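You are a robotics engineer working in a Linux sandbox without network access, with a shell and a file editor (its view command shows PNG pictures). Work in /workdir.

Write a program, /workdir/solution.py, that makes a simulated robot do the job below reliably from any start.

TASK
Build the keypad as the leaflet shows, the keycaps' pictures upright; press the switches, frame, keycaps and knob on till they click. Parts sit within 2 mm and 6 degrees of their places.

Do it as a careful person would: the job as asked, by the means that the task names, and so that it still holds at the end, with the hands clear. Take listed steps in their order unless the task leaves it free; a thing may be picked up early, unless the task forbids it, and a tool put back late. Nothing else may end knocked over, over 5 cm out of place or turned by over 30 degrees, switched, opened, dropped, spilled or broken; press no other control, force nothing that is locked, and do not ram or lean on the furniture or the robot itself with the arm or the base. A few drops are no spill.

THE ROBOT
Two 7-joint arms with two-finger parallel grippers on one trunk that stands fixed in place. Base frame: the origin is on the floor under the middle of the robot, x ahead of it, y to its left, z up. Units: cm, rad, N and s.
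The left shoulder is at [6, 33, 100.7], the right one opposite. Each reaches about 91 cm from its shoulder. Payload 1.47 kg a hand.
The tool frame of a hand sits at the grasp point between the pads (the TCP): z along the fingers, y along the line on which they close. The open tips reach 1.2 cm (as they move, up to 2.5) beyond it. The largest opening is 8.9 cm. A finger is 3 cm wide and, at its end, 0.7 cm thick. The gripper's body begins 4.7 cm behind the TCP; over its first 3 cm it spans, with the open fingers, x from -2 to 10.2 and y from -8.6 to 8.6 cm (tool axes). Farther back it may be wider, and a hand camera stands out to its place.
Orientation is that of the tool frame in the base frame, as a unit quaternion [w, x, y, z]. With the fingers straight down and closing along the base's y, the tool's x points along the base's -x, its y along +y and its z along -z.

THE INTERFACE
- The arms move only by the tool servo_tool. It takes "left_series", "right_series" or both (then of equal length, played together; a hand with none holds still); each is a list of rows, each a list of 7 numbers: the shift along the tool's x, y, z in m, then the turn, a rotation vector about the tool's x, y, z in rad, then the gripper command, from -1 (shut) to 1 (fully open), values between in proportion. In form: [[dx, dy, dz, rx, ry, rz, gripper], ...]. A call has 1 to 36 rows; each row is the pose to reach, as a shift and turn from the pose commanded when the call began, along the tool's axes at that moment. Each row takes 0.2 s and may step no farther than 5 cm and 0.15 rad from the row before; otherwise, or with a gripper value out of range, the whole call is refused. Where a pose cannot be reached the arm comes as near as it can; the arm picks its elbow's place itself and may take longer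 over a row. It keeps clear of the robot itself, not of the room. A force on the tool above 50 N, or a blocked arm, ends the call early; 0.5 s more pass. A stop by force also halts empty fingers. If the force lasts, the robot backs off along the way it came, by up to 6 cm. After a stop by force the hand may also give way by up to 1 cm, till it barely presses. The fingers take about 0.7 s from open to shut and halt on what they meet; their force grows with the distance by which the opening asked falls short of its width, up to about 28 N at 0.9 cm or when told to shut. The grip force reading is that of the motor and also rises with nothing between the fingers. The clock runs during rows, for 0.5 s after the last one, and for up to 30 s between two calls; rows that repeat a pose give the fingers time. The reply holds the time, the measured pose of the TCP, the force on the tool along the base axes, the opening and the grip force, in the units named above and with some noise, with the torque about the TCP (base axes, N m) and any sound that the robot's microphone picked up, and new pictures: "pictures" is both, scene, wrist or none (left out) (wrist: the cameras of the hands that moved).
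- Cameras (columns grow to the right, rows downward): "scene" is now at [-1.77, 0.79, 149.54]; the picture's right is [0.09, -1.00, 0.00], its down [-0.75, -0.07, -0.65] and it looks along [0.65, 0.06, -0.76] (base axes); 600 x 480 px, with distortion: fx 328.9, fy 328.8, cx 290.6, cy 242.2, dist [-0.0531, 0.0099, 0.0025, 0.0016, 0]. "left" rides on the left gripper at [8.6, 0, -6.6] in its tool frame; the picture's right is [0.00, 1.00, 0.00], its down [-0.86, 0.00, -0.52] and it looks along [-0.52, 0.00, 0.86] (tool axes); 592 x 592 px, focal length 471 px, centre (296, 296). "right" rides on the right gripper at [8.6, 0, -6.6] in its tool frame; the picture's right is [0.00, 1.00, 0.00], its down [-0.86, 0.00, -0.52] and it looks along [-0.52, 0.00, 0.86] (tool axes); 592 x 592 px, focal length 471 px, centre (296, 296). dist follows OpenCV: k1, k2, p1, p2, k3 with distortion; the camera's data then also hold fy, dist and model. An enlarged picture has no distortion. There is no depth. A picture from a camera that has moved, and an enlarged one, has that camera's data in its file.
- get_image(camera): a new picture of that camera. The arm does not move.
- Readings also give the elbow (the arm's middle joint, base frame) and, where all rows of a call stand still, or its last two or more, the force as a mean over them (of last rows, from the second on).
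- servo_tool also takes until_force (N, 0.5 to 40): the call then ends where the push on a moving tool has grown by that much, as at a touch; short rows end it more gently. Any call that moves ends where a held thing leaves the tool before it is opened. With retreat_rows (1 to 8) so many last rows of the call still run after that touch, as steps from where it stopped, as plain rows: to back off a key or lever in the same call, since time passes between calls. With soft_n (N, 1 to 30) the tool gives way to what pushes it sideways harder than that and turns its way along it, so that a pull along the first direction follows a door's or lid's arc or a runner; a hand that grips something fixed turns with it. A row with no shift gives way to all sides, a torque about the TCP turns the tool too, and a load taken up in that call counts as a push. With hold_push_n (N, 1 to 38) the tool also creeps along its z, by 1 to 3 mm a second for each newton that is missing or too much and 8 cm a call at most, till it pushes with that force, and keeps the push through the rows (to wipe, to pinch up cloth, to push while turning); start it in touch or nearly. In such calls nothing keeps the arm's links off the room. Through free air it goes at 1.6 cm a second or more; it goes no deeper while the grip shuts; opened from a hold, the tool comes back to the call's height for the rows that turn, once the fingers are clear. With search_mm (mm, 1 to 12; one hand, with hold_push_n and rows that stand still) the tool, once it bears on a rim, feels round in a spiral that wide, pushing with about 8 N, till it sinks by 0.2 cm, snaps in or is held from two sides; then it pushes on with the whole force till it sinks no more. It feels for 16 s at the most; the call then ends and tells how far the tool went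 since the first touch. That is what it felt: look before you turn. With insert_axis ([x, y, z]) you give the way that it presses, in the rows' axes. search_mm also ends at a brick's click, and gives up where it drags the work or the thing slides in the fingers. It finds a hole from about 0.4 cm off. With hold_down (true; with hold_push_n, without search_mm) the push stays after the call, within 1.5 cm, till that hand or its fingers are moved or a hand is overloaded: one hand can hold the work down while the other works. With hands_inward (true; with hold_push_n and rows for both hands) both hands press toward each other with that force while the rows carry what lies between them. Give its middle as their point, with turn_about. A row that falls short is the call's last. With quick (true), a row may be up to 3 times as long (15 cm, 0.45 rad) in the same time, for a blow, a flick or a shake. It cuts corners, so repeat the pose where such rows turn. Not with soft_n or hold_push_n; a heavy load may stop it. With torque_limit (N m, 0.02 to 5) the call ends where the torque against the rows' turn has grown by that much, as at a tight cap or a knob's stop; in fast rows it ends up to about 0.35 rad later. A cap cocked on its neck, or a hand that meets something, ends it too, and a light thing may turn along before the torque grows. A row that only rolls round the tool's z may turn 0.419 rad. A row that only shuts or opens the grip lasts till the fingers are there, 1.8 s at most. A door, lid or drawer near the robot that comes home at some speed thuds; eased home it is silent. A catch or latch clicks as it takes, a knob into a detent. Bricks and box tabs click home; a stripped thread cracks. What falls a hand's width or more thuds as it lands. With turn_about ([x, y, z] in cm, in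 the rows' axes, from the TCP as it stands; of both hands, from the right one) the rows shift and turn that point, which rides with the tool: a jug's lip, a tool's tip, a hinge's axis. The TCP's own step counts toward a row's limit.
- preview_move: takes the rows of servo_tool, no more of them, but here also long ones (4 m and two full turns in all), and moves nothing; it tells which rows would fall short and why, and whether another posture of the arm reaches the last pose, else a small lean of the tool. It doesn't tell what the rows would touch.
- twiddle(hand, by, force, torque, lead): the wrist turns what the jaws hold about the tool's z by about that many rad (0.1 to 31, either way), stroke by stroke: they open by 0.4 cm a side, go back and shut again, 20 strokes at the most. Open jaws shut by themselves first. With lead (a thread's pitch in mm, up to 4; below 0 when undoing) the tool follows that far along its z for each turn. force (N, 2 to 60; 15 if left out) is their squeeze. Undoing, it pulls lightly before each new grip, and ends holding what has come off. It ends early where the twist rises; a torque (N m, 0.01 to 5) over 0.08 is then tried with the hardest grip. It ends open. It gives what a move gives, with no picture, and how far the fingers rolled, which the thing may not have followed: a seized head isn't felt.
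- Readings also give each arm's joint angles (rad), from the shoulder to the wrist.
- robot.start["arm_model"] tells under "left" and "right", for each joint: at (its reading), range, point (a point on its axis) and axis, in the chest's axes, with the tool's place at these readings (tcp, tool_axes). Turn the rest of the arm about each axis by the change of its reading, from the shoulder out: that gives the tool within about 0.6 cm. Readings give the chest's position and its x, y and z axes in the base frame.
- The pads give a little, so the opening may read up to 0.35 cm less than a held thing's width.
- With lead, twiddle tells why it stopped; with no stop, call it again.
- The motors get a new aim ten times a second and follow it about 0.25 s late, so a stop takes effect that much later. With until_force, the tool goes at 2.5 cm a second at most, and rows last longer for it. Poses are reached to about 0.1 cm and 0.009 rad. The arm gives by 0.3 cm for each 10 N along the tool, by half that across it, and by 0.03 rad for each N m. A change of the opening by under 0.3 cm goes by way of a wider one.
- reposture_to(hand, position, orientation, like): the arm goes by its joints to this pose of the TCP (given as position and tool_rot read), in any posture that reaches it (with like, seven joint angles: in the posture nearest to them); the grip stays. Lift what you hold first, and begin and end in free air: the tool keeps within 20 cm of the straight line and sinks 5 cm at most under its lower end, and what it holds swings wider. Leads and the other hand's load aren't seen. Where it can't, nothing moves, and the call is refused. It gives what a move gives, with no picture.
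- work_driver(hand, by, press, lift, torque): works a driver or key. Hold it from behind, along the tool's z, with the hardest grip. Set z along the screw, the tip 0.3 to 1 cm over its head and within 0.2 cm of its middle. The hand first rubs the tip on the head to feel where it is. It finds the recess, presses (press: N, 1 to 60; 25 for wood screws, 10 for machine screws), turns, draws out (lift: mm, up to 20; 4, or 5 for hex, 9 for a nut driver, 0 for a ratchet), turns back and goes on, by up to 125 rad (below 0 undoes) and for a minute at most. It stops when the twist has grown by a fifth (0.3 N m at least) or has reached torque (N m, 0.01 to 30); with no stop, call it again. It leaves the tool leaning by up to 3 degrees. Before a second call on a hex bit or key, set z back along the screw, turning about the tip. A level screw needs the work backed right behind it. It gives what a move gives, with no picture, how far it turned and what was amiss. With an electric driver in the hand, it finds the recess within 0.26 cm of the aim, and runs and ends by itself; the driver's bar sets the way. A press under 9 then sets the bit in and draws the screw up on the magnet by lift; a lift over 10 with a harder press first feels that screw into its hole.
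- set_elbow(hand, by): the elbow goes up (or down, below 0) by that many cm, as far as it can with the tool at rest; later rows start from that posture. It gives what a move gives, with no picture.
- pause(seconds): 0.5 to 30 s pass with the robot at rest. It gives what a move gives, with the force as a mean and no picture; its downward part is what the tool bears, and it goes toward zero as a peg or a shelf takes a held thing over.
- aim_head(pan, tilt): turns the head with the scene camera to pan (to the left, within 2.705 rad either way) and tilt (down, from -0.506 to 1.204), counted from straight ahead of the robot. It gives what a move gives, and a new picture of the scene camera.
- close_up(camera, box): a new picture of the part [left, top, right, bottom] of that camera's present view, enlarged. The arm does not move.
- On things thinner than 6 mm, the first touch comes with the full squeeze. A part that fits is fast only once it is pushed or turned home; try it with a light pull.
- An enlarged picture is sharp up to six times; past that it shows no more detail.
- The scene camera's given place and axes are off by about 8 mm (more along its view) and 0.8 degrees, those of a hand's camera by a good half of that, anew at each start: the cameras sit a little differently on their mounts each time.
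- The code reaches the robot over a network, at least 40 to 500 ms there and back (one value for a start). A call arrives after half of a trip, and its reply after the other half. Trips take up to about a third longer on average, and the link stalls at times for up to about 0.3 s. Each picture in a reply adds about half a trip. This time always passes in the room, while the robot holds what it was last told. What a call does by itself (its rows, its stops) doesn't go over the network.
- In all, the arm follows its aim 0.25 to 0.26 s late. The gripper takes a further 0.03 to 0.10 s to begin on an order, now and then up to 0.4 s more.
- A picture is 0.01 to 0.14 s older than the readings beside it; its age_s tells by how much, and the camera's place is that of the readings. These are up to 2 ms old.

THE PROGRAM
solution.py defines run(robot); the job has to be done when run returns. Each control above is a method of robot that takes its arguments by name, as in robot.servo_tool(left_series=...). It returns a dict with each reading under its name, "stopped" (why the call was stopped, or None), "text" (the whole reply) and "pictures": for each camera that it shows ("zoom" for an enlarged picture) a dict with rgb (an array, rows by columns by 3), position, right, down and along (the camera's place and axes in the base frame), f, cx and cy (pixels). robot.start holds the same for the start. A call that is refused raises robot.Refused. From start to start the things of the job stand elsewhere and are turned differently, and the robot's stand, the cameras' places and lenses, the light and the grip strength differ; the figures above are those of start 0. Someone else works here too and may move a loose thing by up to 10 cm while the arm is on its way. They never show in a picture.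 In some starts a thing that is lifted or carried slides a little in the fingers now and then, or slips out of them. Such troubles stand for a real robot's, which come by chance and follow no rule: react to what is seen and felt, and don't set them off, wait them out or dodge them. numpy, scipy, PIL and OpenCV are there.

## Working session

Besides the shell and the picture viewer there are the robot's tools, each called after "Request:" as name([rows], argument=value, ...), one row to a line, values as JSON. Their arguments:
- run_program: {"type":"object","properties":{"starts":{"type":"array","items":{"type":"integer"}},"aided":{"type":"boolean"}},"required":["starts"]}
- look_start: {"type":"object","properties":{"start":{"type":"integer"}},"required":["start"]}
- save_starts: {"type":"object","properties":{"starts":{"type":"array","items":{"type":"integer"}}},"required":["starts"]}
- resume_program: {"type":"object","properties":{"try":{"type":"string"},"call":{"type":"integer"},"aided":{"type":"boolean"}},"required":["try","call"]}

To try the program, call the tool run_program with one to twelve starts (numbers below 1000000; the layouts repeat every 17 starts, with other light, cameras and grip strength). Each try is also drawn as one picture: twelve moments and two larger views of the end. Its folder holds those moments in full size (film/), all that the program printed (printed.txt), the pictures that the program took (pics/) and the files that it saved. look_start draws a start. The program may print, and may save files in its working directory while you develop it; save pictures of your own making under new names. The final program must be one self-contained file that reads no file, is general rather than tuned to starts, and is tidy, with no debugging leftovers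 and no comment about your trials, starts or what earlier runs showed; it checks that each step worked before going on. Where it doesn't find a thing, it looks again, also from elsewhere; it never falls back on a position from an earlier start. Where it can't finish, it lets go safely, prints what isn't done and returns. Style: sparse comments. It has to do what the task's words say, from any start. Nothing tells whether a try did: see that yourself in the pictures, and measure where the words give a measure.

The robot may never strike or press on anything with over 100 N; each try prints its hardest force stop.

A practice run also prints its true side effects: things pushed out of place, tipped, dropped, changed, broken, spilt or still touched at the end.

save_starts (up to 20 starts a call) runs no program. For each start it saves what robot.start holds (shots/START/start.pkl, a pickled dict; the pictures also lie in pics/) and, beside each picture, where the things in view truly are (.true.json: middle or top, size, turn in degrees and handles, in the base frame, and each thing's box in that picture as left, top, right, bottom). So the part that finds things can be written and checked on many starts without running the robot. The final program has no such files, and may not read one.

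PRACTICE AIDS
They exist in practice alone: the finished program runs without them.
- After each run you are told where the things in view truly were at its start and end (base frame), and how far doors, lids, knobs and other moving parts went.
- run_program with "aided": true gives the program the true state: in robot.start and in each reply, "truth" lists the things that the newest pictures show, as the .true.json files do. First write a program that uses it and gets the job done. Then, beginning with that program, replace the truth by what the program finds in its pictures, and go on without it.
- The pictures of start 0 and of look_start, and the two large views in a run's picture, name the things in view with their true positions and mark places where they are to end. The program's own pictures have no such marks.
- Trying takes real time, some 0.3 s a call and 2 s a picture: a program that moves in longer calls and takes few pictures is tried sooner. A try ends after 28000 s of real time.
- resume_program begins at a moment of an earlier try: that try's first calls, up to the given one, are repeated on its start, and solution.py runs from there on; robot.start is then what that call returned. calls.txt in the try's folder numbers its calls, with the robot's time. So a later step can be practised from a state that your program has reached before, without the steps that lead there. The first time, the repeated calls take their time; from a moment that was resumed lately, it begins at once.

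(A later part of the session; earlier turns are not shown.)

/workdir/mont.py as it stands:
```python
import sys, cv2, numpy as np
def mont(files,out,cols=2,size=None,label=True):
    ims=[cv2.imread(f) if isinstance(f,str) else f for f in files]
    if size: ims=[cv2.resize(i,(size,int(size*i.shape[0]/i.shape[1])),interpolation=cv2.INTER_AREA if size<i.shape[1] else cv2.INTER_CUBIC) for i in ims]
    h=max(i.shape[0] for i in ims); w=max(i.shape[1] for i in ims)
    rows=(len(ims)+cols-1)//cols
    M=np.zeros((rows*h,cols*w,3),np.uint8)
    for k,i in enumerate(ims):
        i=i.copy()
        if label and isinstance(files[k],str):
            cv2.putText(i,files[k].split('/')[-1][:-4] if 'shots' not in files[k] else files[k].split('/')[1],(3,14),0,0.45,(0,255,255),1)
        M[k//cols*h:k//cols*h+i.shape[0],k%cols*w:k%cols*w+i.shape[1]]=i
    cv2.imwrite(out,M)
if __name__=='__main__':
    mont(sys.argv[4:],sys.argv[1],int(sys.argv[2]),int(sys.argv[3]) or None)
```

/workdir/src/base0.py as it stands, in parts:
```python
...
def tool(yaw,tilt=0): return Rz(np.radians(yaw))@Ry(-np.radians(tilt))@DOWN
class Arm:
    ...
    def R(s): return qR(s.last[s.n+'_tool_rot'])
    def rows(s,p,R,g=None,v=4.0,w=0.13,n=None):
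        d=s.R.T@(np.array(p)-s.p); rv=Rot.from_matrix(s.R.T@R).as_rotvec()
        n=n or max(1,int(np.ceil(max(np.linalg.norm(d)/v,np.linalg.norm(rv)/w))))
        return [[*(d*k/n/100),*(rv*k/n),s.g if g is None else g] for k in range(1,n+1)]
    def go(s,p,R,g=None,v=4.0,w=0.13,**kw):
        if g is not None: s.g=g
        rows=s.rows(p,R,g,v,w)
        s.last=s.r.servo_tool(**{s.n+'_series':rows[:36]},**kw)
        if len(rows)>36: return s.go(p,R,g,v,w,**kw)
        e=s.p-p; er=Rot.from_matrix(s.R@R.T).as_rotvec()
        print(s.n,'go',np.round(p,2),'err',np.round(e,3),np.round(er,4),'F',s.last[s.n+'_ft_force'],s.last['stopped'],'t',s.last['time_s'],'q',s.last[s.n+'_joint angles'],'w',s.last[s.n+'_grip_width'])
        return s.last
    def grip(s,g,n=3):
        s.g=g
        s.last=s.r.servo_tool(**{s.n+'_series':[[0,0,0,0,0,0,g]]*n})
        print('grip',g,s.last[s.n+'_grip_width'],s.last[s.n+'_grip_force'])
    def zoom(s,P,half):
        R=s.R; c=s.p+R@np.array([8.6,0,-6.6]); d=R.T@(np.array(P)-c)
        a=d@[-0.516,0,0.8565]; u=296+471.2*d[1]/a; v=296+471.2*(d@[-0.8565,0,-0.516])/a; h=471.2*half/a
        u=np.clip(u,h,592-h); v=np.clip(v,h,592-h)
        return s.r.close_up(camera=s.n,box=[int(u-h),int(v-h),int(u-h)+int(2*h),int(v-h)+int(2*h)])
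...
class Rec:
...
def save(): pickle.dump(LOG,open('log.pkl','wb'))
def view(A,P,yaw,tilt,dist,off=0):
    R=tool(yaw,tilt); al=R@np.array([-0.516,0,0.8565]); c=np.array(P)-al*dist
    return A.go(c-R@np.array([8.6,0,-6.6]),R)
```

Request:
run_program(starts=[0], aided=true)

```text
start 0: the program ran to its end; ended at 63 s after 92 calls; force stops 0; side effects: none; picture: runs/004_start0/film.png
truly, at the start (base frame, cm): keypad case middle [62.7, 7.6, 72.9], turned -57.0 degrees; damping pad middle [54.7, 27.1, 73.9], turned -83.0 degrees; circuit board middle [61.6, 27.9, 74.9], turned -83.0 degrees; brass plate middle [69.1, 28.9, 73.9], turned -83.0 degrees; key switch middle [51.1, 0.9, 72.8], turned -30.0 degrees; keycap middle [76.6, -16.0, 72.6], turned 117.0 degrees; key switch middle [60.3, -8.9, 72.8], turned -7.0 degrees; keycap middle [63.5, -14.2, 72.6], turned 42.0 degrees; key switch middle [81.7, -18.6, 72.8], turned 104.0 degrees; keycap middle [71.7, -15.4, 72.6], turned 127.0 degrees; key switch middle [63.9, -5.9, 72.8], turned -73.0 degrees; keycap middle [55.8, -15.0, 72.6], turned 18.0 degrees; key switch middle [68.1, -9.6, 72.8], turned 114.0 degrees; keycap middle [63.8, -22.0, 72.6], turned 102.0 degrees; top frame middle [77.8, 29.9, 74.2], turned -83.0 degrees; volume knob middle [80.8, -3.7, 72.9], turned -125.0 degrees
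truly, at the end (base frame, cm): keypad case middle [62.7, 7.6, 72.9], turned -57.0 degrees; damping pad middle [54.7, 27.1, 73.9], turned -83.0 degrees; circuit board middle [61.6, 27.9, 74.9], turned -83.0 degrees; brass plate middle [69.1, 28.9, 73.9], turned -83.0 degrees; key switch middle [51.1, 0.9, 72.8], turned -30.0 degrees; keycap middle [76.6, -16.0, 72.6], turned 117.0 degrees; key switch middle [60.3, -8.9, 72.8], turned -7.0 degrees; keycap middle [63.5, -14.2, 72.6], turned 42.0 degrees; key switch middle [81.7, -18.6, 72.8], turned 104.0 degrees; keycap middle [71.7, -15.4, 72.6], turned 127.0 degrees; key switch middle [63.9, -5.9, 72.8], turned -73.0 degrees; keycap middle [55.8, -15.0, 72.6], turned 18.0 degrees; key switch middle [68.1, -9.6, 72.8], turned 114.0 degrees; keycap middle [63.8, -22.0, 72.6], turned 102.0 degrees; top frame middle [77.8, 29.9, 74.2], turned -83.0 degrees; volume knob middle [80.8, -3.7, 72.9], turned -125.0 degrees
89.52] [-0.9924 -0.1232  0.0053]
(-0.03, 0, 0) [61.73, 27.0, 82.82] [0.001, 0.748, -0.663, -0.001] [62.9  18.52 89.54] [-0.9924 -0.1225  0.0055]
(-0.03, 0, 0) [61.71, 27.04, 82.84] [0.001, 0.748, -0.663, -0.001] [62.9  18.53 89.56] [-0.9924 -0.1228  0.0054]
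(-0.03, 0, 0) [61.71, 27.04, 82.83] [0.001, 0.748, -0.663, -0.001] [62.9  18.53 89.55] [-0.9924 -0.1228  0.0054]
(-0.03, 0, 0) [61.72, 27.15, 82.7] [0.001, 0.748, -0.663, -0.001] [62.87 18.64 89.41] [-0.9925 -0.1229  0.0057]
(-0.03, 0, 0) [61.72, 27.14, 82.71] [0.001, 0.748, -0.663, -0.001] [62.87 18.63 89.42] [-0.9925 -0.1228  0.0056]
(-0.03, 0, 0) [61.72, 27.14, 82.71] [0.001, 0.748, -0.663, -0.001] [62.87 18.63 89.42] [-0.9925 -0.1228  0.0056]
(0, 0.03, 0) [61.72, 27.14, 82.71] [0.001, 0.748, -0.663, -0.001] [62.87 18.63 89.42] [-0.9925 -0.1228  0.0056]
(0, 0.03, 0) [61.71, 27.14, 82.83] [0.001, 0.748, -0.663, -0.001] [62.87 18.62 89.54] [-0.9924 -0.1228  0.0054]
(0, 0.03, 0) [61.61, 27.12, 82.84] [0.001, 0.748, -0.663, -0.001] [62.8  18.62 89.55] [-0.9924 -0.1231  0.0053]
(0, 0.03, 0) [61.64, 27.24, 82.84] [0.001, 0.748, -0.663, -0.001] [62.78 18.73 89.55] [-0.9924 -0.123   0.006 ]
(0, 0.03, 0) [61.49, 27.2, 82.84] [0.001, 0.748, -0.663, -0.001] [62.65 18.7  89.56] [-0.9924 -0.1229  0.0055]
(0, -0.03, 0) [61.59, 27.22, 82.86] [0.001, 0.748, -0.663, -0.001] [62.78 18.73 89.56] [-0.9924 -0.1233  0.0054]
(0, -0.03, 0) [61.58, 27.21, 82.86] [0.001, 0.748, -0.663, -0.001] [62.77 18.72 89.56] [-0.9924 -0.1233  0.0053]
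(0, -0.03, 0) [61.58, 27.21, 82.86] [0.001, 0.748, -0.663, -0.001] [62.77 18.72 89.56] [-0.9924 -0.1233  0.0053]
(0, -0.03, 0) [61.7, 27.24, 82.85] [0.001, 0.748, -0.663, -0.001] [62.89 18.72 89.57] [-0.9924 -0.1229  0.0061]
(0, -0.03, 0) [61.72, 27.13, 82.87] [0.001, 0.748, -0.663, -0.001] [62.87 18.6  89.55] [-0.9924 -0.1227  0.0054]
(0, 0, -0.5) [61.75, 27.19, 83.37] [0.001, 0.749, -0.663, -0.001] [62.96 18.67 90.08] [-0.9924 -0.123   0.0051]
(0, 0, -0.5) [61.77, 27.15, 83.8] [0.001, 0.748, -0.663, -0.001] [62.93 18.65 90.5 ] [-0.9924 -0.1228  0.0046]
(0, 0, -0.5) [61.72, 27.16, 84.28] [0.001, 0.748, -0.663, -0.001] [62.89 18.67 90.99] [-0.9924 -0.1228  0.006 ]
(0, 0, 0.5) [61.77, 27.17, 83.82] [0.001, 0.748, -0.663, -0.001] [62.95 18.66 90.52] [-0.9925 -0.123   0.0056]
(0, 0, 0.5) [61.65, 27.15, 83.23] [0.002, 0.748, -0.663, -0.002] [62.84 18.64 89.95] [-0.9924 -0.1229  0.0065]
(0, 0, 0.5) [61.74, 27.28, 82.72] [0.001, 0.748, -0.663, -0.001] [62.91 18.77 89.45] [-0.9924 -0.1231  0.0053]
```

```bash
cd /workdir; cut -c1-170 runs/004_start0/printed.txt | head -36; ls runs/004_start0; P=runs/004_start0/pics; python3 mont.py v/a.png 5 300 $(ls $P/*zoom.png | head -15)
```

```text
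left go [59.88 27.9  84.53] err [ 0.1   0.2  -0.07] [0.    0.004 0.   ] F [-1.1, -0.7, -0.8] None t 2.4 q [0.115, 0.382, -0.026, 1.908, 0.012, 0.853, -3.06] w 8.88
left go [64.49 27.9  84.27] err [-0.111 -0.14   0.12 ] [-0.002  -0.0051  0.0004] F [-0.7, 0.0, 0.6] None t 4.7 q [0.075, 0.962, -0.002, 0.922, 0.035, 1.688, -3.07] w 8.88
left go [63.16 28.09 80.94] err [ 0.029  0.028 -0.096] [0.0006 0.0041 0.0023] F [-0.5, -0.3, -0.2] None t 6.8 q [0.087, 0.658, -0.019, 1.55, 0.052, 1.108, -2.974] w 8.88
left go [61.11 27.41 82.82] err [-0.104 -0.054 -0.057] [ 0.0052 -0.0022 -0.0014] F [0.3, 0.1, -0.4] None t 8.8 q [0.229, 0.443, -0.138, 1.876, 0.073, 0.824, -2.304] w 8.8
left go [61.68 27.22 82.82] err [ 0.096 -0.077  0.033] [-0.0028 -0.0002 -0.0005] F [0.6, -0.8, 0.9] None t 10.9 q [0.342, 0.478, -0.267, 1.834, 0.164, 0.852, -1.452] w 8.
left go [61.22 30.98 82.28] err [0.008 0.    0.038] [-0.0007 -0.0004 -0.0061] F [0.5, -0.3, -0.8] None t 12.6 q [-0.023, 0.468, -0.091, 1.883, 0.634, 0.894, -1.99] w 8.88
left go [60.95 28.45 82.8 ] err [0.014 0.141 0.017] [-0.0036 -0.0007  0.01  ] F [0.1, 1.0, -0.2] None t 14.8 q [0.344, 0.382, -0.304, 2.026, 0.372, 0.635, -0.909] w 8.88
left go [60.75 27.8  82.8 ] err [-0.023 -0.076 -0.013] [-0.0001  0.0021 -0.0077] F [-0.2, -0.3, -0.2] None t 16.9 q [0.641, 0.407, -0.553, 2.065, 0.307, 0.578, 0.012] w 8
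left go [58.52 27.52 90.1 ] err [-0.009 -0.212  0.044] [ 0.0016 -0.0012  0.0041] F [0.1, 0.3, 0.3] None t 18.4 q [0.981, 0.08, -0.869, 2.379, -0.246, 0.244, 0.48] w 8.88
left go [61.05 27.25 82.8 ] err [-0.021  0.144 -0.083] [0.002  0.0008 0.0027] F [0.3, -0.5, -0.5] None t 20.5 q [0.829, 0.518, -0.738, 1.972, 0.291, 0.702, 0.833] w 8.88
left go [61.52 28.58 82.82] err [-0.036 -0.043 -0.047] [-0.0028 -0.0002 -0.0062] F [-0.6, 0.4, -0.2] None t 22.7 q [0.759, 0.604, -0.785, 1.834, 0.531, 0.925, 1.419] w 8.
left go [61.98 24.82 82.28] err [0.062 0.19  0.138] [ 0.0024 -0.0055  0.0012] F [0.4, 0.1, -0.8] None t 24.4 q [0.997, 0.857, -0.927, 1.635, 0.269, 1.084, 1.772] w 8.88
left go [62.37 28.82 83.67] err [ 0.076 -0.062  0.016] [0.001  0.0027 0.001 ] F [0.9, -0.2, 0.7] None t 26.8 q [0.611, 0.555, -0.621, 1.789, 0.391, 0.925, 0.695] w 8.88
left go [62.8  28.05 83.67] err [-0.015 -0.067 -0.074] [ 0.0018  0.0041 -0.0001] F [1.3, 0.2, 0.3] None t 28.6 q [0.49, 0.527, -0.464, 1.777, 0.288, 0.908, 0.023] w 8.88
left go [66.87 23.48 93.1 ] err [0.15  0.192 0.035] [-0.0002 -0.0063  0.0021] F [-0.7, -0.4, -0.4] None t 30.8 q [0.403, 0.552, -0.34, 1.422, 0.19, 1.194, -0.656] w 8.88
left go [62.44 21.07 93.1 ] err [-0.278 -0.091  0.015] [-0.0028 -0.0002 -0.0033] F [-0.1, 0.4, -0.5] None t 32.6 q [0.382, 0.384, -0.202, 1.651, 0.087, 1.115, -1.299] w 8
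left go [61.68 27.22 82.82] err [ 0.276 -0.257  0.263] [-0.003   0.0027 -0.0018] F [-0.5, 0.4, 0.7] None t 34.1 q [0.319, 0.48, -0.241, 1.82, 0.148, 0.862, -1.442] w 8.88
steps
(0, 0, 0) [61.94, 27.07, 82.98] [0.001, 0.748, -0.663, -0.001] [63.09 18.55 89.71] [-0.9924 -0.1231  0.0056]
(0, 0, 0) [61.94, 27.07, 82.99] [0.001, 0.748, -0.663, -0.001] [63.09 18.55 89.72] [-0.9924 -0.123   0.0055]
(0.03, 0, 0) [61.87, 27.05, 82.94] [0.001, 0.748, -0.663, -0.001] [63.02 18.53 89.59] [-0.9924 -0.1227  0.0056]
(0.03, 0, 0) [61.84, 27.07, 82.89] [0.001, 0.748, -0.663, -0.001] [63.01 18.54 89.58] [-0.9924 -0.1229  0.0058]
(0.03, 0, 0) [61.84, 27.07, 82.89] [0.001, 0.748, -0.663, -0.001] [63.01 18.54 89.58] [-0.9924 -0.1229  0.0057]
(0.03, 0, 0) [61.76, 26.96, 82.77] [0.002, 0.749, -0.663, -0.002] [62.93 18.44 89.49] [-0.9924 -0.1225  0.0058]
(0.03, 0, 0) [61.81, 27.02, 82.83] [0.001, 0.748, -0.663, -0.001] [62.98 18.53 89.54] [-0.9925 -0.1227  0.0055]
(0.03, 0, 0) [61.72, 26.95, 82.82] [0.001, 0.748, -0.663, -0.001] [62.89 18.41 89.52] [-0.9924 -0.1232  0.0053]
(-0.03, 0, 0) [61.73, 27.0, 82.82] [0.001, 0.748, -0.663, -0.001] [62.9  18.52 89.54] [-0.9924 -0.1225  0.0055]
(-0.03, 0, 0) [61.71, 27.04, 82.84] [0.001, 0.748, -0.663, -0.001] [62.9  18.53 89.56] [-0.9924 -0.1228  0.0054]
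(-0.03, 0, 0) [61.71, 27.04, 82.83] [0.001, 0.748, -0.663, -0.001] [62.9  18.53 89.55] [-0.9924 -0.1228  0.0054]
(-0.03, 0, 0) [61.72, 27.15, 82.7] [0.001, 0.748, -0.663, -0.001] [62.87 18.64 89.41] [-0.9925 -0.1229  0.0057]
(-0.03, 0, 0) [61.72, 27.14, 82.71] [0.001, 0.748, -0.663, -0.001] [62.87 18.63 89.42] [-0.9925 -0.1228  0.0056]
(-0.03, 0, 0) [61.72, 27.14, 82.71] [0.001, 0.748, -0.663, -0.001] [62.87 18.63 89.42] [-0.9925 -0.1228  0.0056]
(0, 0.03, 0) [61.72, 27.14, 82.71] [0.001, 0.748, -0.663, -0.001] [62.87 18.63 89.42] [-0.9925 -0.1228  0.0056]
(0, 0.03, 0) [61.71, 27.14, 82.83] [0.001, 0.748, -0.663, -0.001] [62.87 18.62 89.54] [-0.9924 -0.1228  0.0054]
(0, 0.03, 0) [61.61, 27.12, 82.84] [0.001, 0.748, -0.663, -0.001] [62.8  18.62 89.55] [-0.9924 -0.1231  0.0053]
(0, 0.03, 0) [61.64, 27.24, 82.84] [0.001, 0.748, -0.663, -0.001] [62.78 18.73 89.55] [-0.9924 -0.123   0.006 ]
calls.txt
film
film.png
log.pkl
pics
printed.txt
solution.py
```

View /workdir/v/a.png

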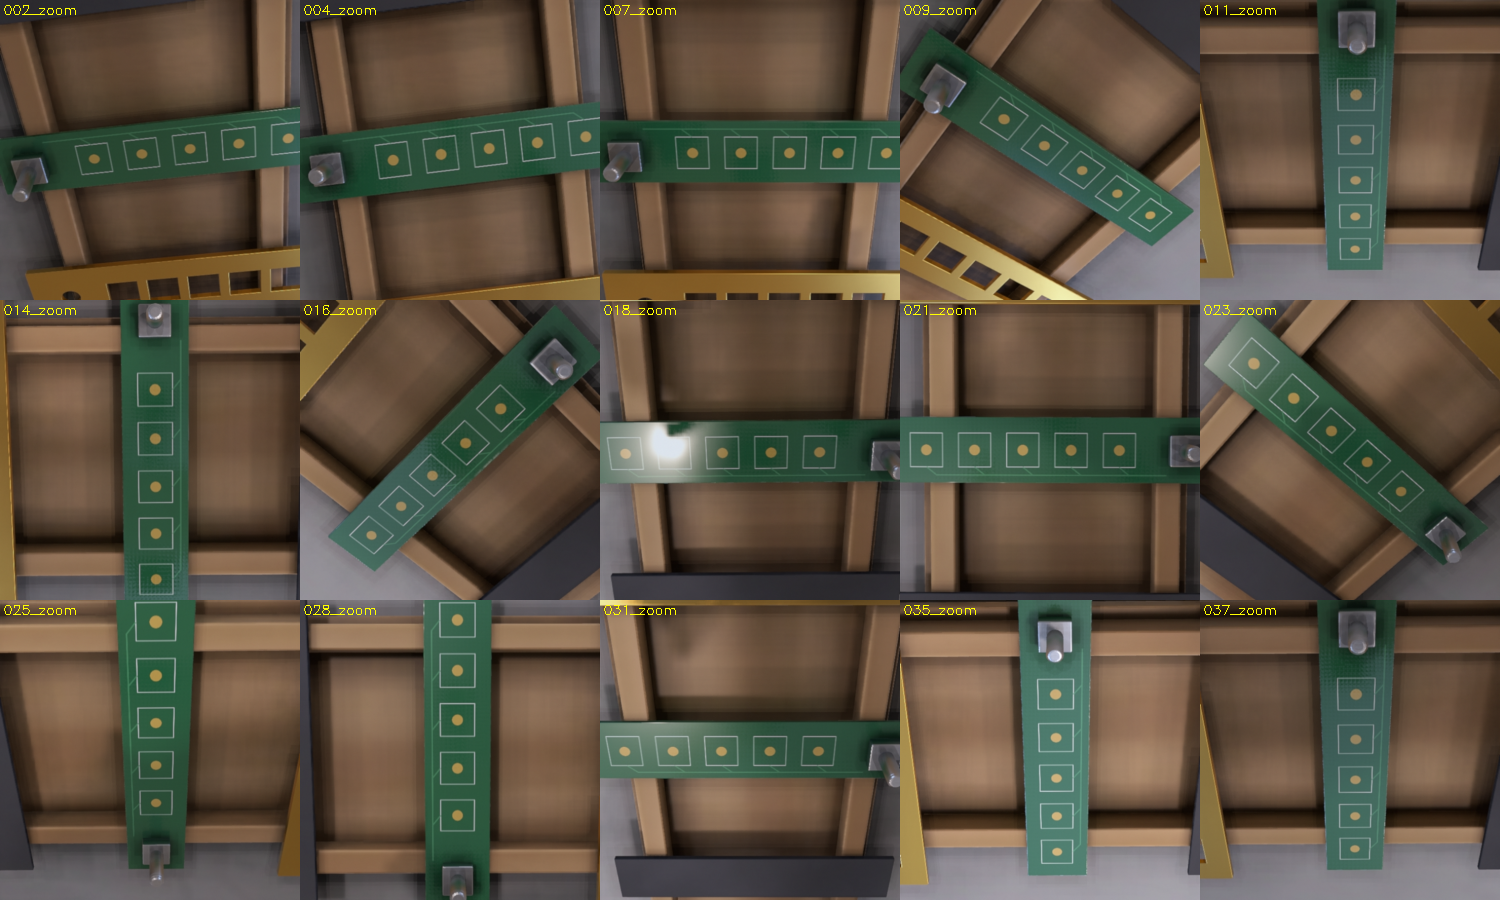

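```bash
cd /workdir; cat > ba0.py <<'E'
import pickle, numpy as np, cv2
from scipy.optimize import least_squares
from scipy.spatial.transform import Rotation as Rot
np.set_printoptions(precision=4,suppress=True,linewidth=150)
def qR(q): return Rot.from_quat([q[1],q[2],q[3],q[0]]).as_matrix()
LOG=pickle.load(open('runs/004_start0/log.pkl','rb'))
V=[];last=None
for k,kw,r in LOG:
    if k=='servo_tool': last=r
    if k=='close_up':
        z=r['pictures']['zoom']; Rc=np.array([z['right'],z['down'],z['along']]).T; U,_,W=np.linalg.svd(Rc); Rc=U@W
        V.append((z,Rc,np.array(z['position']),qR(last['left_tool_rot']),np.array(last['left_position']),r))
print([k for k in V[0][5].keys()])
for z,Rc,pc,Rt,pt,r in V[:18]:
    print(Rt.T@(pc-pt), Rot.from_matrix(Rt.T@Rc).as_rotvec(), z['f'],z['age_s'])
c=np.array([61.6,27.9,73.96]); a=np.radians(-83); u=np.array([np.cos(a),np.sin(a),0])
D=np.array([c+u*(x) for x in (-5.0,-3.1,-1.2,0.7,2.6)])
obs=[]
for i,(z,Rc,pc,Rt,pt,r) in enumerate(V):
    im=z['rgb'].astype(np.float32); m=((im[...,0]-im[...,2])>45)&(im[...,0]>110)
    n,l,st,ce=cv2.connectedComponentsWithStats(m.astype(np.uint8))
    for j,P in enumerate(D):
        q=Rc.T@(P-pc); uv=np.array([z['cx'],z['cy']])+z['f']*q[:2]/q[2]
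        best=[(np.linalg.norm(ce[k]-uv),k) for k in range(1,n) if 100<st[k,4]<900 and st[k,2]<35 and st[k,3]<35]
        if best and min(best)[0]<42: obs.append((i,j,ce[min(best)[1]]+0.5))
print(len(obs))
def res(x,sel=None):
    dR=Rot.from_rotvec(x[:3]).as_matrix(); dt=x[3:6]; P=x[7:].reshape(5,3); o=[]
    for i,j,uv in obs:
        z,Rc,pc=V[i][:3]; q=(Rc@dR).T@(P[j]-pc-Rc@dt)
        o.append((np.array([z['cx'],z['cy']])+z['f']*(1+x[6])*q[:2]/q[2]-uv)*q[2]/z['f'])
    return np.array(o).ravel()
x=least_squares(res,np.r_[np.zeros(7),D.ravel()],loss='soft_l1',f_scale=0.02).x
print(x[:7]);print(x[7:].reshape(5,3), np.linalg.norm(np.diff(x[7:].reshape(5,3),axis=0),axis=1))
r=res(x).reshape(-1,2)
for i in range(len(V)):
    s=[k for k,o in enumerate(obs) if o[0]==i]
    if s: print(i,len(s),r[s].mean(0)*10,r[s].std(0)*10)
E
python3 ba0.py
```

```text
['stopped', 'text', '2.08 times; it has an f, cx and cy of its own', 'truth', 'pictures']
[ 8.5669  0.03   -6.6958] [-0.4278 -0.4262  1.5259] 982.3 0.076
[ 8.5872  0.0731 -6.7484] [-0.4238 -0.4243  1.5256] 992.8 0.087
[ 8.5727  0.0682 -6.7448] [-0.4239 -0.4247  1.5265] 785.8 0.084
[ 8.4926 -0.0394 -6.7346] [-0.4238 -0.4238  1.5262] 888.4 0.072
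[ 8.6243 -0.0952 -6.7257] [-0.4291 -0.4254  1.5269] 894.1 0.089
[ 8.6236 -0.1288 -6.7217] [-0.4257 -0.4238  1.5253] 891.3 0.09
[ 8.7484 -0.0444 -6.6916] [-0.4271 -0.4253  1.5286] 888.4 0.074
[ 8.7631 -0.0467 -6.6956] [-0.4265 -0.4266  1.5263] 888.4 0.091
[ 8.8075 -0.0354 -6.5674] [-0.4274 -0.4298  1.526 ] 1285.6 0.075
[ 8.7358  0.0653 -6.7275] [-0.4249 -0.4271  1.5264] 888.4 0.092
[ 8.7443  0.1342 -6.7247] [-0.4251 -0.4256  1.5261] 885.6 0.086
[ 8.7308  0.0906 -6.6766] [-0.4226 -0.4273  1.5276] 897.0 0.087
[ 8.7531 -0.0461 -6.7438] [-0.4261 -0.4259  1.5269] 933.0 0.095
[ 8.628  -0.0687 -6.7257] [-0.4294 -0.4247  1.5272] 1483.9 0.069
[ 8.5049 -0.1121 -6.6578] [-0.4311 -0.4245  1.5257] 908.7 0.086
[ 8.5953 -0.0999 -6.7318] [-0.429  -0.4234  1.5262] 899.9 0.07
[ 8.5953 -0.0999 -6.7318] [-0.4289 -0.4235  1.5263] 899.9 0.077
[ 8.5953 -0.1001 -6.6518] [-0.4288 -0.4234  1.5266] 899.9 0.094
224
[-0.0062 -0.006   0.0094 -0.1177 -0.1842  0.4223  0.0002]
[[61.0935 33.0484 74.0996]
 [61.3124 31.1676 74.0995]
 [61.5315 29.2838 74.1032]
 [61.7513 27.3992 74.1004]
 [61.9707 25.516  74.0965]] [1.8936 1.8964 1.8974 1.896 ]
0 5 [-0.0294 -0.1053] [0.014  0.0159]
1 5 [0.1685 0.0777] [0.0161 0.0072]
2 5 [0.012  0.1395] [0.0864 0.0119]
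3 5 [ 0.2126 -0.0731] [0.0072 0.0357]
4 5 [0.0343 0.1347] [0.0248 0.0247]
5 5 [ 0.1787 -0.1533] [0.0156 0.0205]
6 5 [-0.393   0.3194] [0.0481 0.0212]
7 4 [-0.1221  0.0287] [0.0305 0.0273]
8 5 [0.3596 0.0656] [0.0169 0.0035]
9 5 [-0.1032 -0.2863] [0.0315 0.0132]
10 5 [-0.3196  0.279 ] [0.013  0.0271]
11 5 [ 0.2272 -0.0866] [0.0092 0.0521]
12 5 [0.1768 0.2175] [0.0612 0.0274]
13 5 [-0.2085  0.0005] [0.011  0.0721]
14 5 [-0.1646 -0.5203] [0.0269 0.0858]
15 5 [-0.2072 -0.0989] [0.0066 0.0202]
16 5 [-0.2033 -0.1268] [0.0063 0.0262]
17 5 [-0.2433  0.4549] [0.009  0.0569]
18 5 [-0.0465  0.1752] [0.0086 0.0099]
19 5 [-0.0479  0.1843] [0.0099 0.0173]
20 5 [ 0.1968 -0.0264] [0.0156 0.0395]
21 5 [-0.0274 -0.0162] [0.0089 0.0114]
22 5 [0.0087 0.0951] [0.0137 0.012 ]
23 5 [ 0.1678 -0.3189] [0.0105 0.0327]
24 5 [ 0.183  -0.0902] [0.0115 0.009 ]
25 5 [ 0.1886 -0.0499] [0.0061 0.0092]
26 5 [-0.0803  0.0982] [0.0129 0.0383]
27 5 [-0.0843  0.0611] [0.0096 0.019 ]
28 5 [-0.0626  0.0389] [0.0157 0.0253]
29 5 [-0.0691  0.0529] [0.0086 0.0214]
30 5 [-0.0692  0.0971] [0.0056 0.0078]
31 5 [ 0.2527 -0.098 ] [0.0149 0.0125]
32 5 [ 0.0026 -0.0868] [0.0138 0.0193]
33 5 [-0.143 -0.11 ] [0.0086 0.0108]
34 5 [ 0.0059 -0.1422] [0.011  0.0099]
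35 5 [-0.0059 -0.0977] [0.0184 0.0081]
36 5 [-0.0185 -0.1025] [0.0084 0.0092]
37 5 [0.0307 0.0423] [0.0119 0.0075]
38 5 [-0.1007  0.0389] [0.0109 0.013 ]
39 5 [0.232  0.1163] [0.0174 0.0098]
40 5 [-0.0185  0.0256] [0.013 0.014]
41 5 [-0.0056 -0.1407] [0.0092 0.0165]
42 5 [-0.0436  0.0813] [0.0113 0.0074]
43 5 [ 0.1654 -0.0007] [0.0059 0.0075]
44 5 [ 0.1005 -0.0927] [0.0054 0.0093]
```

```bash
cd /workdir; cat >> ba0.py <<'E'
print('-----')
A=[];B=[]
for z,Rc,pc,Rt,pt,r in V[:15]:
    A.append(np.c_[Rt,np.eye(3)]);B.append(pc-pt)
A=np.vstack(A);B=np.concatenate(B);s=np.linalg.lstsq(A,B,rcond=None)[0];print(s,(A@s-B).reshape(-1,3).std(0))
prev=None
for k,kw,r in LOG[31:]:
    if k=='servo_tool':
        q=np.array(r['left_joint angles']); 
        if prev is not None: print(np.array(kw['left_series'][-1][:3])*100,np.round((q-prev)*1000).astype(int),r['left_position'],r['left_elbow'],r['time_s'])
        prev=q
E
python3 ba0.py | sed -n '/-----/,$p'
```

```text
-----
[ 8.6433  0.0093 -6.5954  0.1035  0.0596  0.1158] [0.0223 0.0396 0.0268]
[0. 0. 0.] [0 0 0 0 0 0 0] [61.94, 27.07, 82.99] [23.47, 28.26, 124.21] 36.0
[0.03 0.   0.  ] [ 0 -2  0  4  0 -3  0] [61.87, 27.05, 82.94] [23.46, 28.49, 124.37] 36.9
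[0.03 0.   0.  ] [0 2 0 1 0 0 0] [61.84, 27.07, 82.89] [23.59, 28.45, 124.28] 37.9
[0.03 0.   0.  ] [0 0 0 0 0 0 0] [61.84, 27.07, 82.89] [23.59, 28.45, 124.28] 38.8
[0.03 0.   0.  ] [ 2 -2  2  4  0 -4  2] [61.76, 26.96, 82.77] [23.56, 28.39, 124.4] 39.8
[0.03 0.   0.  ] [-2  2  0 -2  0  2 -2] [61.81, 27.02, 82.83] [23.53, 28.46, 124.13] 40.7
[0.03 0.   0.  ] [ 2 -4  0  4  0 -2  4] [61.72, 26.95, 82.82] [23.52, 28.39, 124.27] 41.7
[-0.03  0.    0.  ] [ 0  0  0  0  0  0 -2] [61.73, 27.0, 82.82] [23.52, 28.39, 124.27] 42.6
[-0.03  0.    0.  ] [-2  0  0  0  0  0  0] [61.71, 27.04, 82.84] [23.45, 28.77, 124.29] 43.6
[-0.03  0.    0.  ] [0 0 0 0 0 0 0] [61.71, 27.04, 82.83] [23.45, 28.77, 124.29] 44.5
[-0.03  0.    0.  ] [-1  2  0  1  0 -3 -3] [61.72, 27.15, 82.7] [23.54, 28.77, 124.56] 45.5
[-0.03  0.    0.  ] [ 0 -2  0  0  0  0  0] [61.72, 27.14, 82.71] [23.54, 28.77, 124.56] 46.4
[-0.03  0.    0.  ] [0 2 0 0 0 0 0] [61.72, 27.14, 82.71] [23.54, 28.77, 124.56] 47.4
[0.   0.03 0.  ] [0 0 0 0 0 0 0] [61.72, 27.14, 82.71] [23.54, 28.77, 124.56] 48.4
[0.   0.03 0.  ] [ 0 -3  0  0  0  3  1] [61.71, 27.14, 82.83] [23.36, 28.61, 124.44] 49.3
[0.   0.03 0.  ] [ 1 -2 -2  4 -2 -1  0] [61.61, 27.12, 82.84] [23.4, 28.54, 124.52] 50.2
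[0.   0.03 0.  ] [-1  0  0  2  0  0 -1] [61.64, 27.24, 82.84] [23.4, 28.54, 124.52] 51.2
[0.   0.03 0.  ] [ 1 -4  0  5  0 -2  0] [61.49, 27.2, 82.84] [23.14, 28.75, 124.48] 52.1
[ 0.   -0.03  0.  ] [-1  4  2 -7  0  2  0] [61.59, 27.22, 82.86] [23.21, 28.18, 124.71] 53.1
[ 0.   -0.03  0.  ] [ 0 -2 -2  2  0  0  0] [61.58, 27.21, 82.86] [23.21, 28.18, 124.71] 54.0
[ 0.   -0.03  0.  ] [0 0 2 0 0 0 0] [61.58, 27.21, 82.86] [23.21, 28.18, 124.71] 55.0
[ 0.   -0.03  0.  ] [-2  4  0 -6  0  1  0] [61.7, 27.24, 82.85] [23.27, 28.59, 124.43] 55.9
[ 0.   -0.03  0.  ] [ 2  0  0 -1  0  0  1] [61.72, 27.13, 82.87] [23.27, 28.59, 124.43] 56.9
[ 0.   0.  -0.5] [ 0 -7 -2 -6 -2 13  2] [61.75, 27.19, 83.37] [23.42, 28.68, 124.5] 57.8
[ 0.   0.  -0.5] [ 0 -7  0 -1 -3  8  2] [61.77, 27.15, 83.8] [23.1, 28.87, 124.51] 58.8
[ 0.   0.  -0.5] [ 0 -9  0 -2 -4 13  2] [61.72, 27.16, 84.28] [22.82, 28.93, 124.84] 59.7
[0.  0.  0.5] [ -2   9   2   0   2 -11  -2] [61.77, 27.17, 83.82] [22.95, 28.57, 124.77] 60.7
[0.  0.  0.5] [  0   7   2   9   3 -14   0] [61.65, 27.15, 83.23] [23.18, 28.38, 124.69] 61.6
[0.  0.  0.5] [ -5   8   3   1   2 -12  -5] [61.74, 27.28, 82.72] [23.51, 28.65, 124.25] 62.6
```

```bash
cd /workdir; cat >> ba0.py <<'E'
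print('=====')
def rr(x):
    return np.concatenate([Rot.from_matrix((Rot.from_rotvec(x[:3]).as_matrix()@Rt@Rot.from_rotvec(x[3:]).as_matrix()).T@Rc).as_rotvec() for z,Rc,pc,Rt,pt,r in V[:15]])
s=least_squares(rr,np.r_[0,0,0,-.42,-.42,1.52]);print(s.x,s.fun.reshape(-1,3).std(0)); print(s.fun.reshape(-1,3))
M0=np.array([[0,-0.8565,-0.516],[1,0,0],[0,-0.516,0.8565]]); print(Rot.from_matrix(M0).as_rotvec())
for mode in ('cam','cam+baserot','tool','tool+baserot','toolpos'):
  def res(x):
    dR=Rot.from_rotvec(x[:3]).as_matrix(); dt=x[3:6]; P=x[9:].reshape(5,3); o=[]
    B=Rot.from_rotvec(x[6:9]*('baserot' in mode)).as_matrix()
    for i,j,uv in obs:
        z,Rc,pc,Rt,pt=V[i][:5]
        if i>15: continue
        if mode.startswith('tool'):
            if mode!='toolpos': Rc=Rt@M0
            pc=pt+Rc@M0.T@[8.6,0,-6.6]
        Rc=B@Rc
        q=(Rc@dR).T@(P[j]-pc-Rc@dt)
        o.append((np.array([z['cx'],z['cy']])+z['f']*q[:2]/q[2]-uv)*q[2]/z['f'])
    return np.array(o).ravel()
  s=least_squares(res,np.r_[np.zeros(9),D.ravel()]); print(mode,s.x[:9],s.x[15:18],s.fun.std()*10)
E
python3 ba0.py | sed -n '/=====/,$p'; python3 - <<'E'
import pickle,numpy as np
from scipy.spatial.transform import Rotation as Rot
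np.set_printoptions(precision=3,suppress=True,linewidth=170)
for s in range(8):
    d=pickle.load(open(f'/workdir/shots/{s}/start.pkl','rb'))
    for h in('left','right'):
        m=d['arm_model'][h]; z=d['pictures'][h]
        print(s,h,z['position']-np.array(d[h+'_position']), np.array(m['tcp'])+d['chest position']-np.array(d[h+'_position']), z['right'],z['along'],np.array(m['tool_axes']).ravel()[[1,2,5]])
E
```

```text
=====
[ 0.0002  0.0016  0.0038 -0.4259 -0.4263  1.5302] [0.0015 0.0008 0.0008]
[[-0.0031  0.0001 -0.0004]
 [ 0.0006  0.0006 -0.001 ]
 [ 0.0004 -0.0009 -0.0004]
 [ 0.0016 -0.0017 -0.0015]
 [-0.0013 -0.      0.0002]
 [ 0.0017  0.0008 -0.0009]
 [ 0.0011 -0.0004  0.0022]
 [ 0.0007  0.0001  0.0001]
 [-0.0019 -0.0001 -0.    ]
 [ 0.0008 -0.0002  0.0001]
 [ 0.0003  0.0004  0.0001]
 [ 0.0008 -0.0007  0.0006]
 [ 0.0015 -0.0004  0.0004]
 [-0.0011  0.0005  0.0007]
 [-0.0022  0.002  -0.0002]]
[-0.4249 -0.4249  1.5287]
cam [   -0.0059    -0.0051    -0.0018    -0.1352    -0.1787     0.4023 -1184.9791  -842.3505  -364.3138] [61.5156 29.2839 74.101 ] 0.2105547279120657
cam+baserot [-0.0077 -0.0048  0.0014 -0.1216 -0.2142  0.5474 -0.0023 -0.0008 -0.0029] [61.5412 29.2321 74.0831] 0.18608091611296532
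tool [   -0.01      -0.0019     0.006     -0.1774    -0.292      0.133   -158.5703   -51.1636 -1864.808 ] [61.4579 29.2453 73.9328] 0.1560733824468388
tool+baserot [-0.0092 -0.0026  0.0074 -0.175  -0.2787  0.0407  0.0009  0.0015  0.0017] [61.4276 29.2685 73.9349] 0.14312811967860517
toolpos [  -0.0057   -0.0037    0.0061   -0.1426   -0.2183    0.0635 -917.1831 -597.7489 -563.7646] [61.4367 29.2494 73.9453] 0.13295251351622014
0 left [-8.54  0.07  6.7 ] [ 0.    0.01 -0.01] [-0.002  1.     0.   ] [ 0.516  0.001 -0.857] [0. 0. 0.]
0 right [-8.66  0.04  6.65] [ 0.    0.   -0.03] [-0.003  1.    -0.   ] [ 0.516  0.001 -0.857] [-0. -0. -0.]
1 left [-8.59 -0.06  6.67] [-0.03 -0.01  0.02] [-0.002  1.    -0.   ] [ 0.519  0.001 -0.855] [-0.001 -0.001  0.   ]
1 right [-8.64  0.02  6.62] [-0.04 -0.01 -0.02] [-0.001  1.    -0.001] [ 0.519  0.    -0.855] [-0. -0.  0.]
2 left [-8.55  0.    6.7 ] [0.   0.02 0.03] [ 0.002  1.    -0.   ] [ 0.516 -0.001 -0.857] [0. 0. 0.]
2 right [-8.6   0.04  6.63] [ 0.02  0.   -0.  ] [ 0.002  1.    -0.   ] [ 0.516 -0.001 -0.857] [0. 0. 0.]
3 left [-8.6  -0.09  6.71] [0.01 0.   0.01] [-0.001  1.     0.   ] [ 0.516  0.    -0.857] [-0.  0. -0.]
3 right [-8.61 -0.01  6.68] [-0.01 -0.01  0.01] [-0.001  1.     0.   ] [ 0.516  0.    -0.857] [-0.  0. -0.]
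4 left [-8.63 -0.08  6.68] [-0.01  0.   -0.01] [-0.001  1.     0.001] [ 0.518  0.001 -0.855] [0. 0. 0.]
4 right [-8.59  0.01  6.66] [ 0.   -0.01  0.  ] [-0.001  1.     0.001] [ 0.518  0.001 -0.855] [-0. -0.  0.]
5 left [-8.74  0.1   6.71] [ 0.01  0.02 -0.04] [-0.001  1.     0.001] [ 0.517  0.001 -0.856] [ 0. -0.  0.]
5 right [-8.68  0.01  6.65] [ 0.03  0.02 -0.03] [-0.001  1.     0.001] [ 0.517  0.001 -0.856] [ 0. -0.  0.]
6 left [-8.76 -0.01  6.71] [-0.01 -0.02  0.02] [-0.001  1.    -0.   ] [ 0.516  0.    -0.857] [0. 0. 0.]
6 right [-8.64 -0.03  6.69] [-0.01 -0.01 -0.  ] [-0.001  1.     0.   ] [ 0.516  0.    -0.857] [ 0. -0. -0.]
7 left [-8.74 -0.07  6.7 ] [-0.02 -0.01 -0.01] [-0.001  1.    -0.001] [ 0.517 -0.    -0.856] [0. 0. 0.]
7 right [-8.63 -0.05  6.65] [-0.03  0.   -0.02] [-0.     1.    -0.001] [ 0.517 -0.    -0.856] [0. 0. 0.]
```

```bash
cd /workdir
python3 - <<'E'
s=open('/workdir/src/base0.py').read()
s=s.replace("rows=s.rows(p,R,g,v,w)\n","rows=s.rows(p,R,g,v,w); rows+=[rows[-1]]*(2 if len(rows)<35 else 0)\n")
open('/workdir/src/base0.py','w').write(s)
E
cat src/base0.py - > solution.py <<'E'
def run(robot):
    robot=Rec(robot)
    L=Arm(robot,'left'); R=Arm(robot,'right')
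    T=robot.start['truth']
    def find(n): return [t for t in T if t['name']==n]
    def C(n,i=0): return np.array(find(n)[i]['centre'])
    def shot(A,tag,c,yaw,t,d,h):
        view(A,c,yaw,t,d); A.zoom(c,h); LOG[-1][1]['tag']=tag
    R.go((45,-30,100),tool(0))
    for yaw in (7,97,187,277):
        if yaw>7: view(L,C('circuit board'),yaw-45,-10,22)
        for n,tt,d in (('damping pad',0,22),('circuit board',0,22),('circuit board',-20,22),('brass plate',0,22),('top frame',0,26)):
            if n=='top frame' and yaw!=7: c=C(n); view(L,c+[-6,0,0],yaw,0,22); L.zoom(c,9); LOG[-1][1]['tag']=n; continue
            shot(L,n,C(n),yaw,tt,d,8.5)
    c=C('keypad case'); u=np.array([np.cos(-1),np.sin(-1),0])
    view(L,c,290,0,25)
    for yaw in (303,213,123,33):
        shot(L,'keypad case',c,yaw,0,20,9)
        for e in(-1,1): L.zoom(c+u*e*6,3.3); LOG[-1][1]['tag']='keypad case'
        shot(L,'keypad case',c,yaw,-20,20,9)
    shot(L,'keypad case',c,33,30,20,9)
    L.go((50,15,85),tool(0))
    for g in(-1,-0.6,-0.4,-0.2,0.2,0.6,1):
        L.grip(g,5); L.go((50,13,75.3),tool(0)); L.go((50,13,72.5),tool(0),v=0.15,until_force=3); print('touch',g,L.p,L.last['left_grip_width'],L.last['text'].split('\n')[-1], L.last['stopped'])
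        L.last=robot.pause(seconds=0.5); print(L.p,L.last['left_ft_force'])
        if g in(-1,-0.6,0.2): robot.get_image(camera='left')
        L.go((50,13,76),tool(0))
    L.go((42,30,100),tool(0))
    for i in range(5):
        c=C('keycap',i); view(R,c+[-4,0,0],0,-15,18); R.zoom(c,1.8); LOG[-1][1]['tag']='cap%d'%i
        shot(R,'cap%d'%i,c,0,0,14,1.8)
    c=C('key switch',3)
    for yaw,t in((0,0),(0,-25),(-73,0),(-73,25),(-73,-25),(-163,0),(-163,-25),(-253,0),(-298,0)):
        shot(R,'switch',c,yaw,t,16,1.8)
        R.zoom(C('keycap',1),1.8); LOG[-1][1]['tag']='cap1'
    save()
E
```

```text
(no output)
```

Request:
run_program(starts=[0], aided=true)

```text
start 0: the program ran to its end; ended at 175 s after 158 calls; force stops 0; side effects: none; picture: runs/005_start0/film.png
truly, at the start (base frame, cm): keypad case middle [62.7, 7.6, 72.9], turned -57.0 degrees; damping pad middle [54.7, 27.1, 73.9], turned -83.0 degrees; circuit board middle [61.6, 27.9, 74.9], turned -83.0 degrees; brass plate middle [69.1, 28.9, 73.9], turned -83.0 degrees; key switch middle [51.1, 0.9, 72.8], turned -30.0 degrees; keycap middle [76.6, -16.0, 72.6], turned 117.0 degrees; key switch middle [60.3, -8.9, 72.8], turned -7.0 degrees; keycap middle [63.5, -14.2, 72.6], turned 42.0 degrees; key switch middle [81.7, -18.6, 72.8], turned 104.0 degrees; keycap middle [71.7, -15.4, 72.6], turned 127.0 degrees; key switch middle [63.9, -5.9, 72.8], turned -73.0 degrees; keycap middle [55.8, -15.0, 72.6], turned 18.0 degrees; key switch middle [68.1, -9.6, 72.8], turned 114.0 degrees; keycap middle [63.8, -22.0, 72.6], turned 102.0 degrees; top frame middle [77.8, 29.9, 74.2], turned -83.0 degrees; volume knob middle [80.8, -3.7, 72.9], turned -125.0 degrees
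truly, at the end (base frame, cm): keypad case middle [62.7, 7.6, 72.9], turned -57.0 degrees; damping pad middle [54.7, 27.1, 73.9], turned -83.0 degrees; circuit board middle [61.6, 27.9, 74.9], turned -83.0 degrees; brass plate middle [69.1, 28.9, 73.9], turned -83.0 degrees; key switch middle [51.1, 0.9, 72.8], turned -30.0 degrees; key switch middle [60.3, -8.9, 72.8], turned -7.0 degrees; keycap middle [63.5, -14.2, 72.6], turned 42.0 degrees; key switch middle [63.9, -5.9, 72.8], turned -73.0 degrees; keycap middle [55.8, -15.0, 72.6], turned 18.0 degrees; key switch middle [68.1, -9.6, 72.8], turned 114.0 degrees; keycap middle [63.8, -22.0, 72.6], turned 102.0 degrees; top frame middle [77.8, 29.9, 74.2], turned -83.0 degrees; leaflet middle [98.2, -0.6, 85.3], turned -98.0 degrees; parts rest middle [66.6, 28.6, 72.9], turned -83.0 degrees
141.7 q [0.286, 1.155, -0.113, 0.661, 0.164, 1.578, -2.932] w 8.88
right go [ 73.08 -15.4   77.99] err [ 0.094  0.2   -0.021] [-0.002  0.006 -0.004] F [-0.6, -0.2, -0.2] None t 143.3 q [0.333, 1.045, -0.141, 0.99, 0.136, 1.121, -2.936] w 8.88
right go [ 53.42 -15.    81.29] err [ 0.203 -0.06  -0.085] [-0.0057 -0.0032  0.0028] F [-0.1, -0.1, 0.2] None t 145.6 q [0.468, 0.51, -0.161, 1.789, 0.171, 1.103, -2.923] w 8.88
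right go [ 57.18 -15.    77.99] err [-0.116  0.06  -0.041] [0.002 0.    0.004] F [0.5, 0.2, 0.9] None t 147.2 q [0.503, 0.506, -0.173, 1.944, 0.131, 0.702, -2.896] w 8.88
right go [ 61.42 -22.    81.29] err [0.193 0.1   0.015] [ 0.0037  0.0011 -0.0025] F [-0.2, 0.2, 0.6] None t 148.9 q [0.318, 0.709, -0.187, 1.459, 0.175, 1.25, -3.06] w 8.88
right go [ 65.18 -22.    77.99] err [-0.126 -0.05   0.219] [ 0.    -0.002 -0.002] F [0.1, 0.4, 0.5] None t 150.7 q [0.295, 0.665, -0.133, 1.662, 0.113, 0.82, -3.026] w 8.88
right go [64.24 -5.9  79.9 ] err [-0.134 -0.39  -0.214] [ 0.    -0.002 -0.002] F [-0.3, 0.2, -0.7] None t 152.8 q [0.449, 0.764, -0.024, 1.435, 0.021, 0.941, -2.721] w 8.88
right go [67.21 -5.9  79.09] err [-1.114  0.02   0.227] [-0.0043 -0.1636 -0.0011] F [-0.1, -0.2, 0.1] None t 154.5 q [0.379, 1.304, 0.033, 0.443, 0.066, 1.649, -2.751] w 8.88
right go [64.   -6.23 79.9 ] err [ 0.039 -0.011  0.006] [0.0056 0.0008 0.0087] F [0.3, 0.1, -0.4] None t 157.8 q [0.641, 0.78, -0.284, 1.433, 0.25, 0.962, -1.585] w 8.88
right go [63.11 -3.33 79.38] err [ 0.017  0.187 -0.044] [-0.0059 -0.0015 -0.0044] F [-0.7, -0.2, -0.6] None t 160.0 q [0.899, 0.972, -0.459, 1.203, -0.049, 1.161, -1.239] w 8.88
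right go [64.87 -9.07 79.09] err [ 0.011 -0.131  0.037] [ 0.0018 -0.0008 -0.0034] F [-0.4, -0.1, 0.3] None t 162.7 q [0.293, 0.789, -0.058, 1.445, 0.574, 1.009, -1.95] w 8.88
right go [63.57 -6.   79.9 ] err [ 0.009  0.091 -0.044] [-0.0023  0.0017  0.0024] F [-0.5, 0.0, 0.3] None t 166.6 q [0.82, 0.831, -0.527, 1.431, 0.454, 1.007, -0.11] w 8.88
right go [60.73 -6.87 79.09] err [-0.031 -0.121  0.077] [0.0013 0.0025 0.0017] F [0.2, 0.4, -0.1] None t 168.7 q [0.932, 0.578, -0.435, 2.044, 0.634, 0.176, -0.291] w 8.88
right go [63.8  -5.57 79.9 ] err [ 0.011 -0.019 -0.094] [ 0.0048 -0.0036 -0.0057] F [-0.4, -0.6, 0.0] None t 172.6 q [1.012, 0.969, -0.848, 1.398, 0.763, 1.112, 1.325] w 8.88
right go [64.06 -5.6  79.9 ] err [-0.031  0.096 -0.014] [0.0017 0.001  0.0046] F [0.0, -0.5, -0.2] None t 175.1 q [1.052, 1.037, -0.953, 1.363, 0.862, 1.18, 2.068] w 8.88
```

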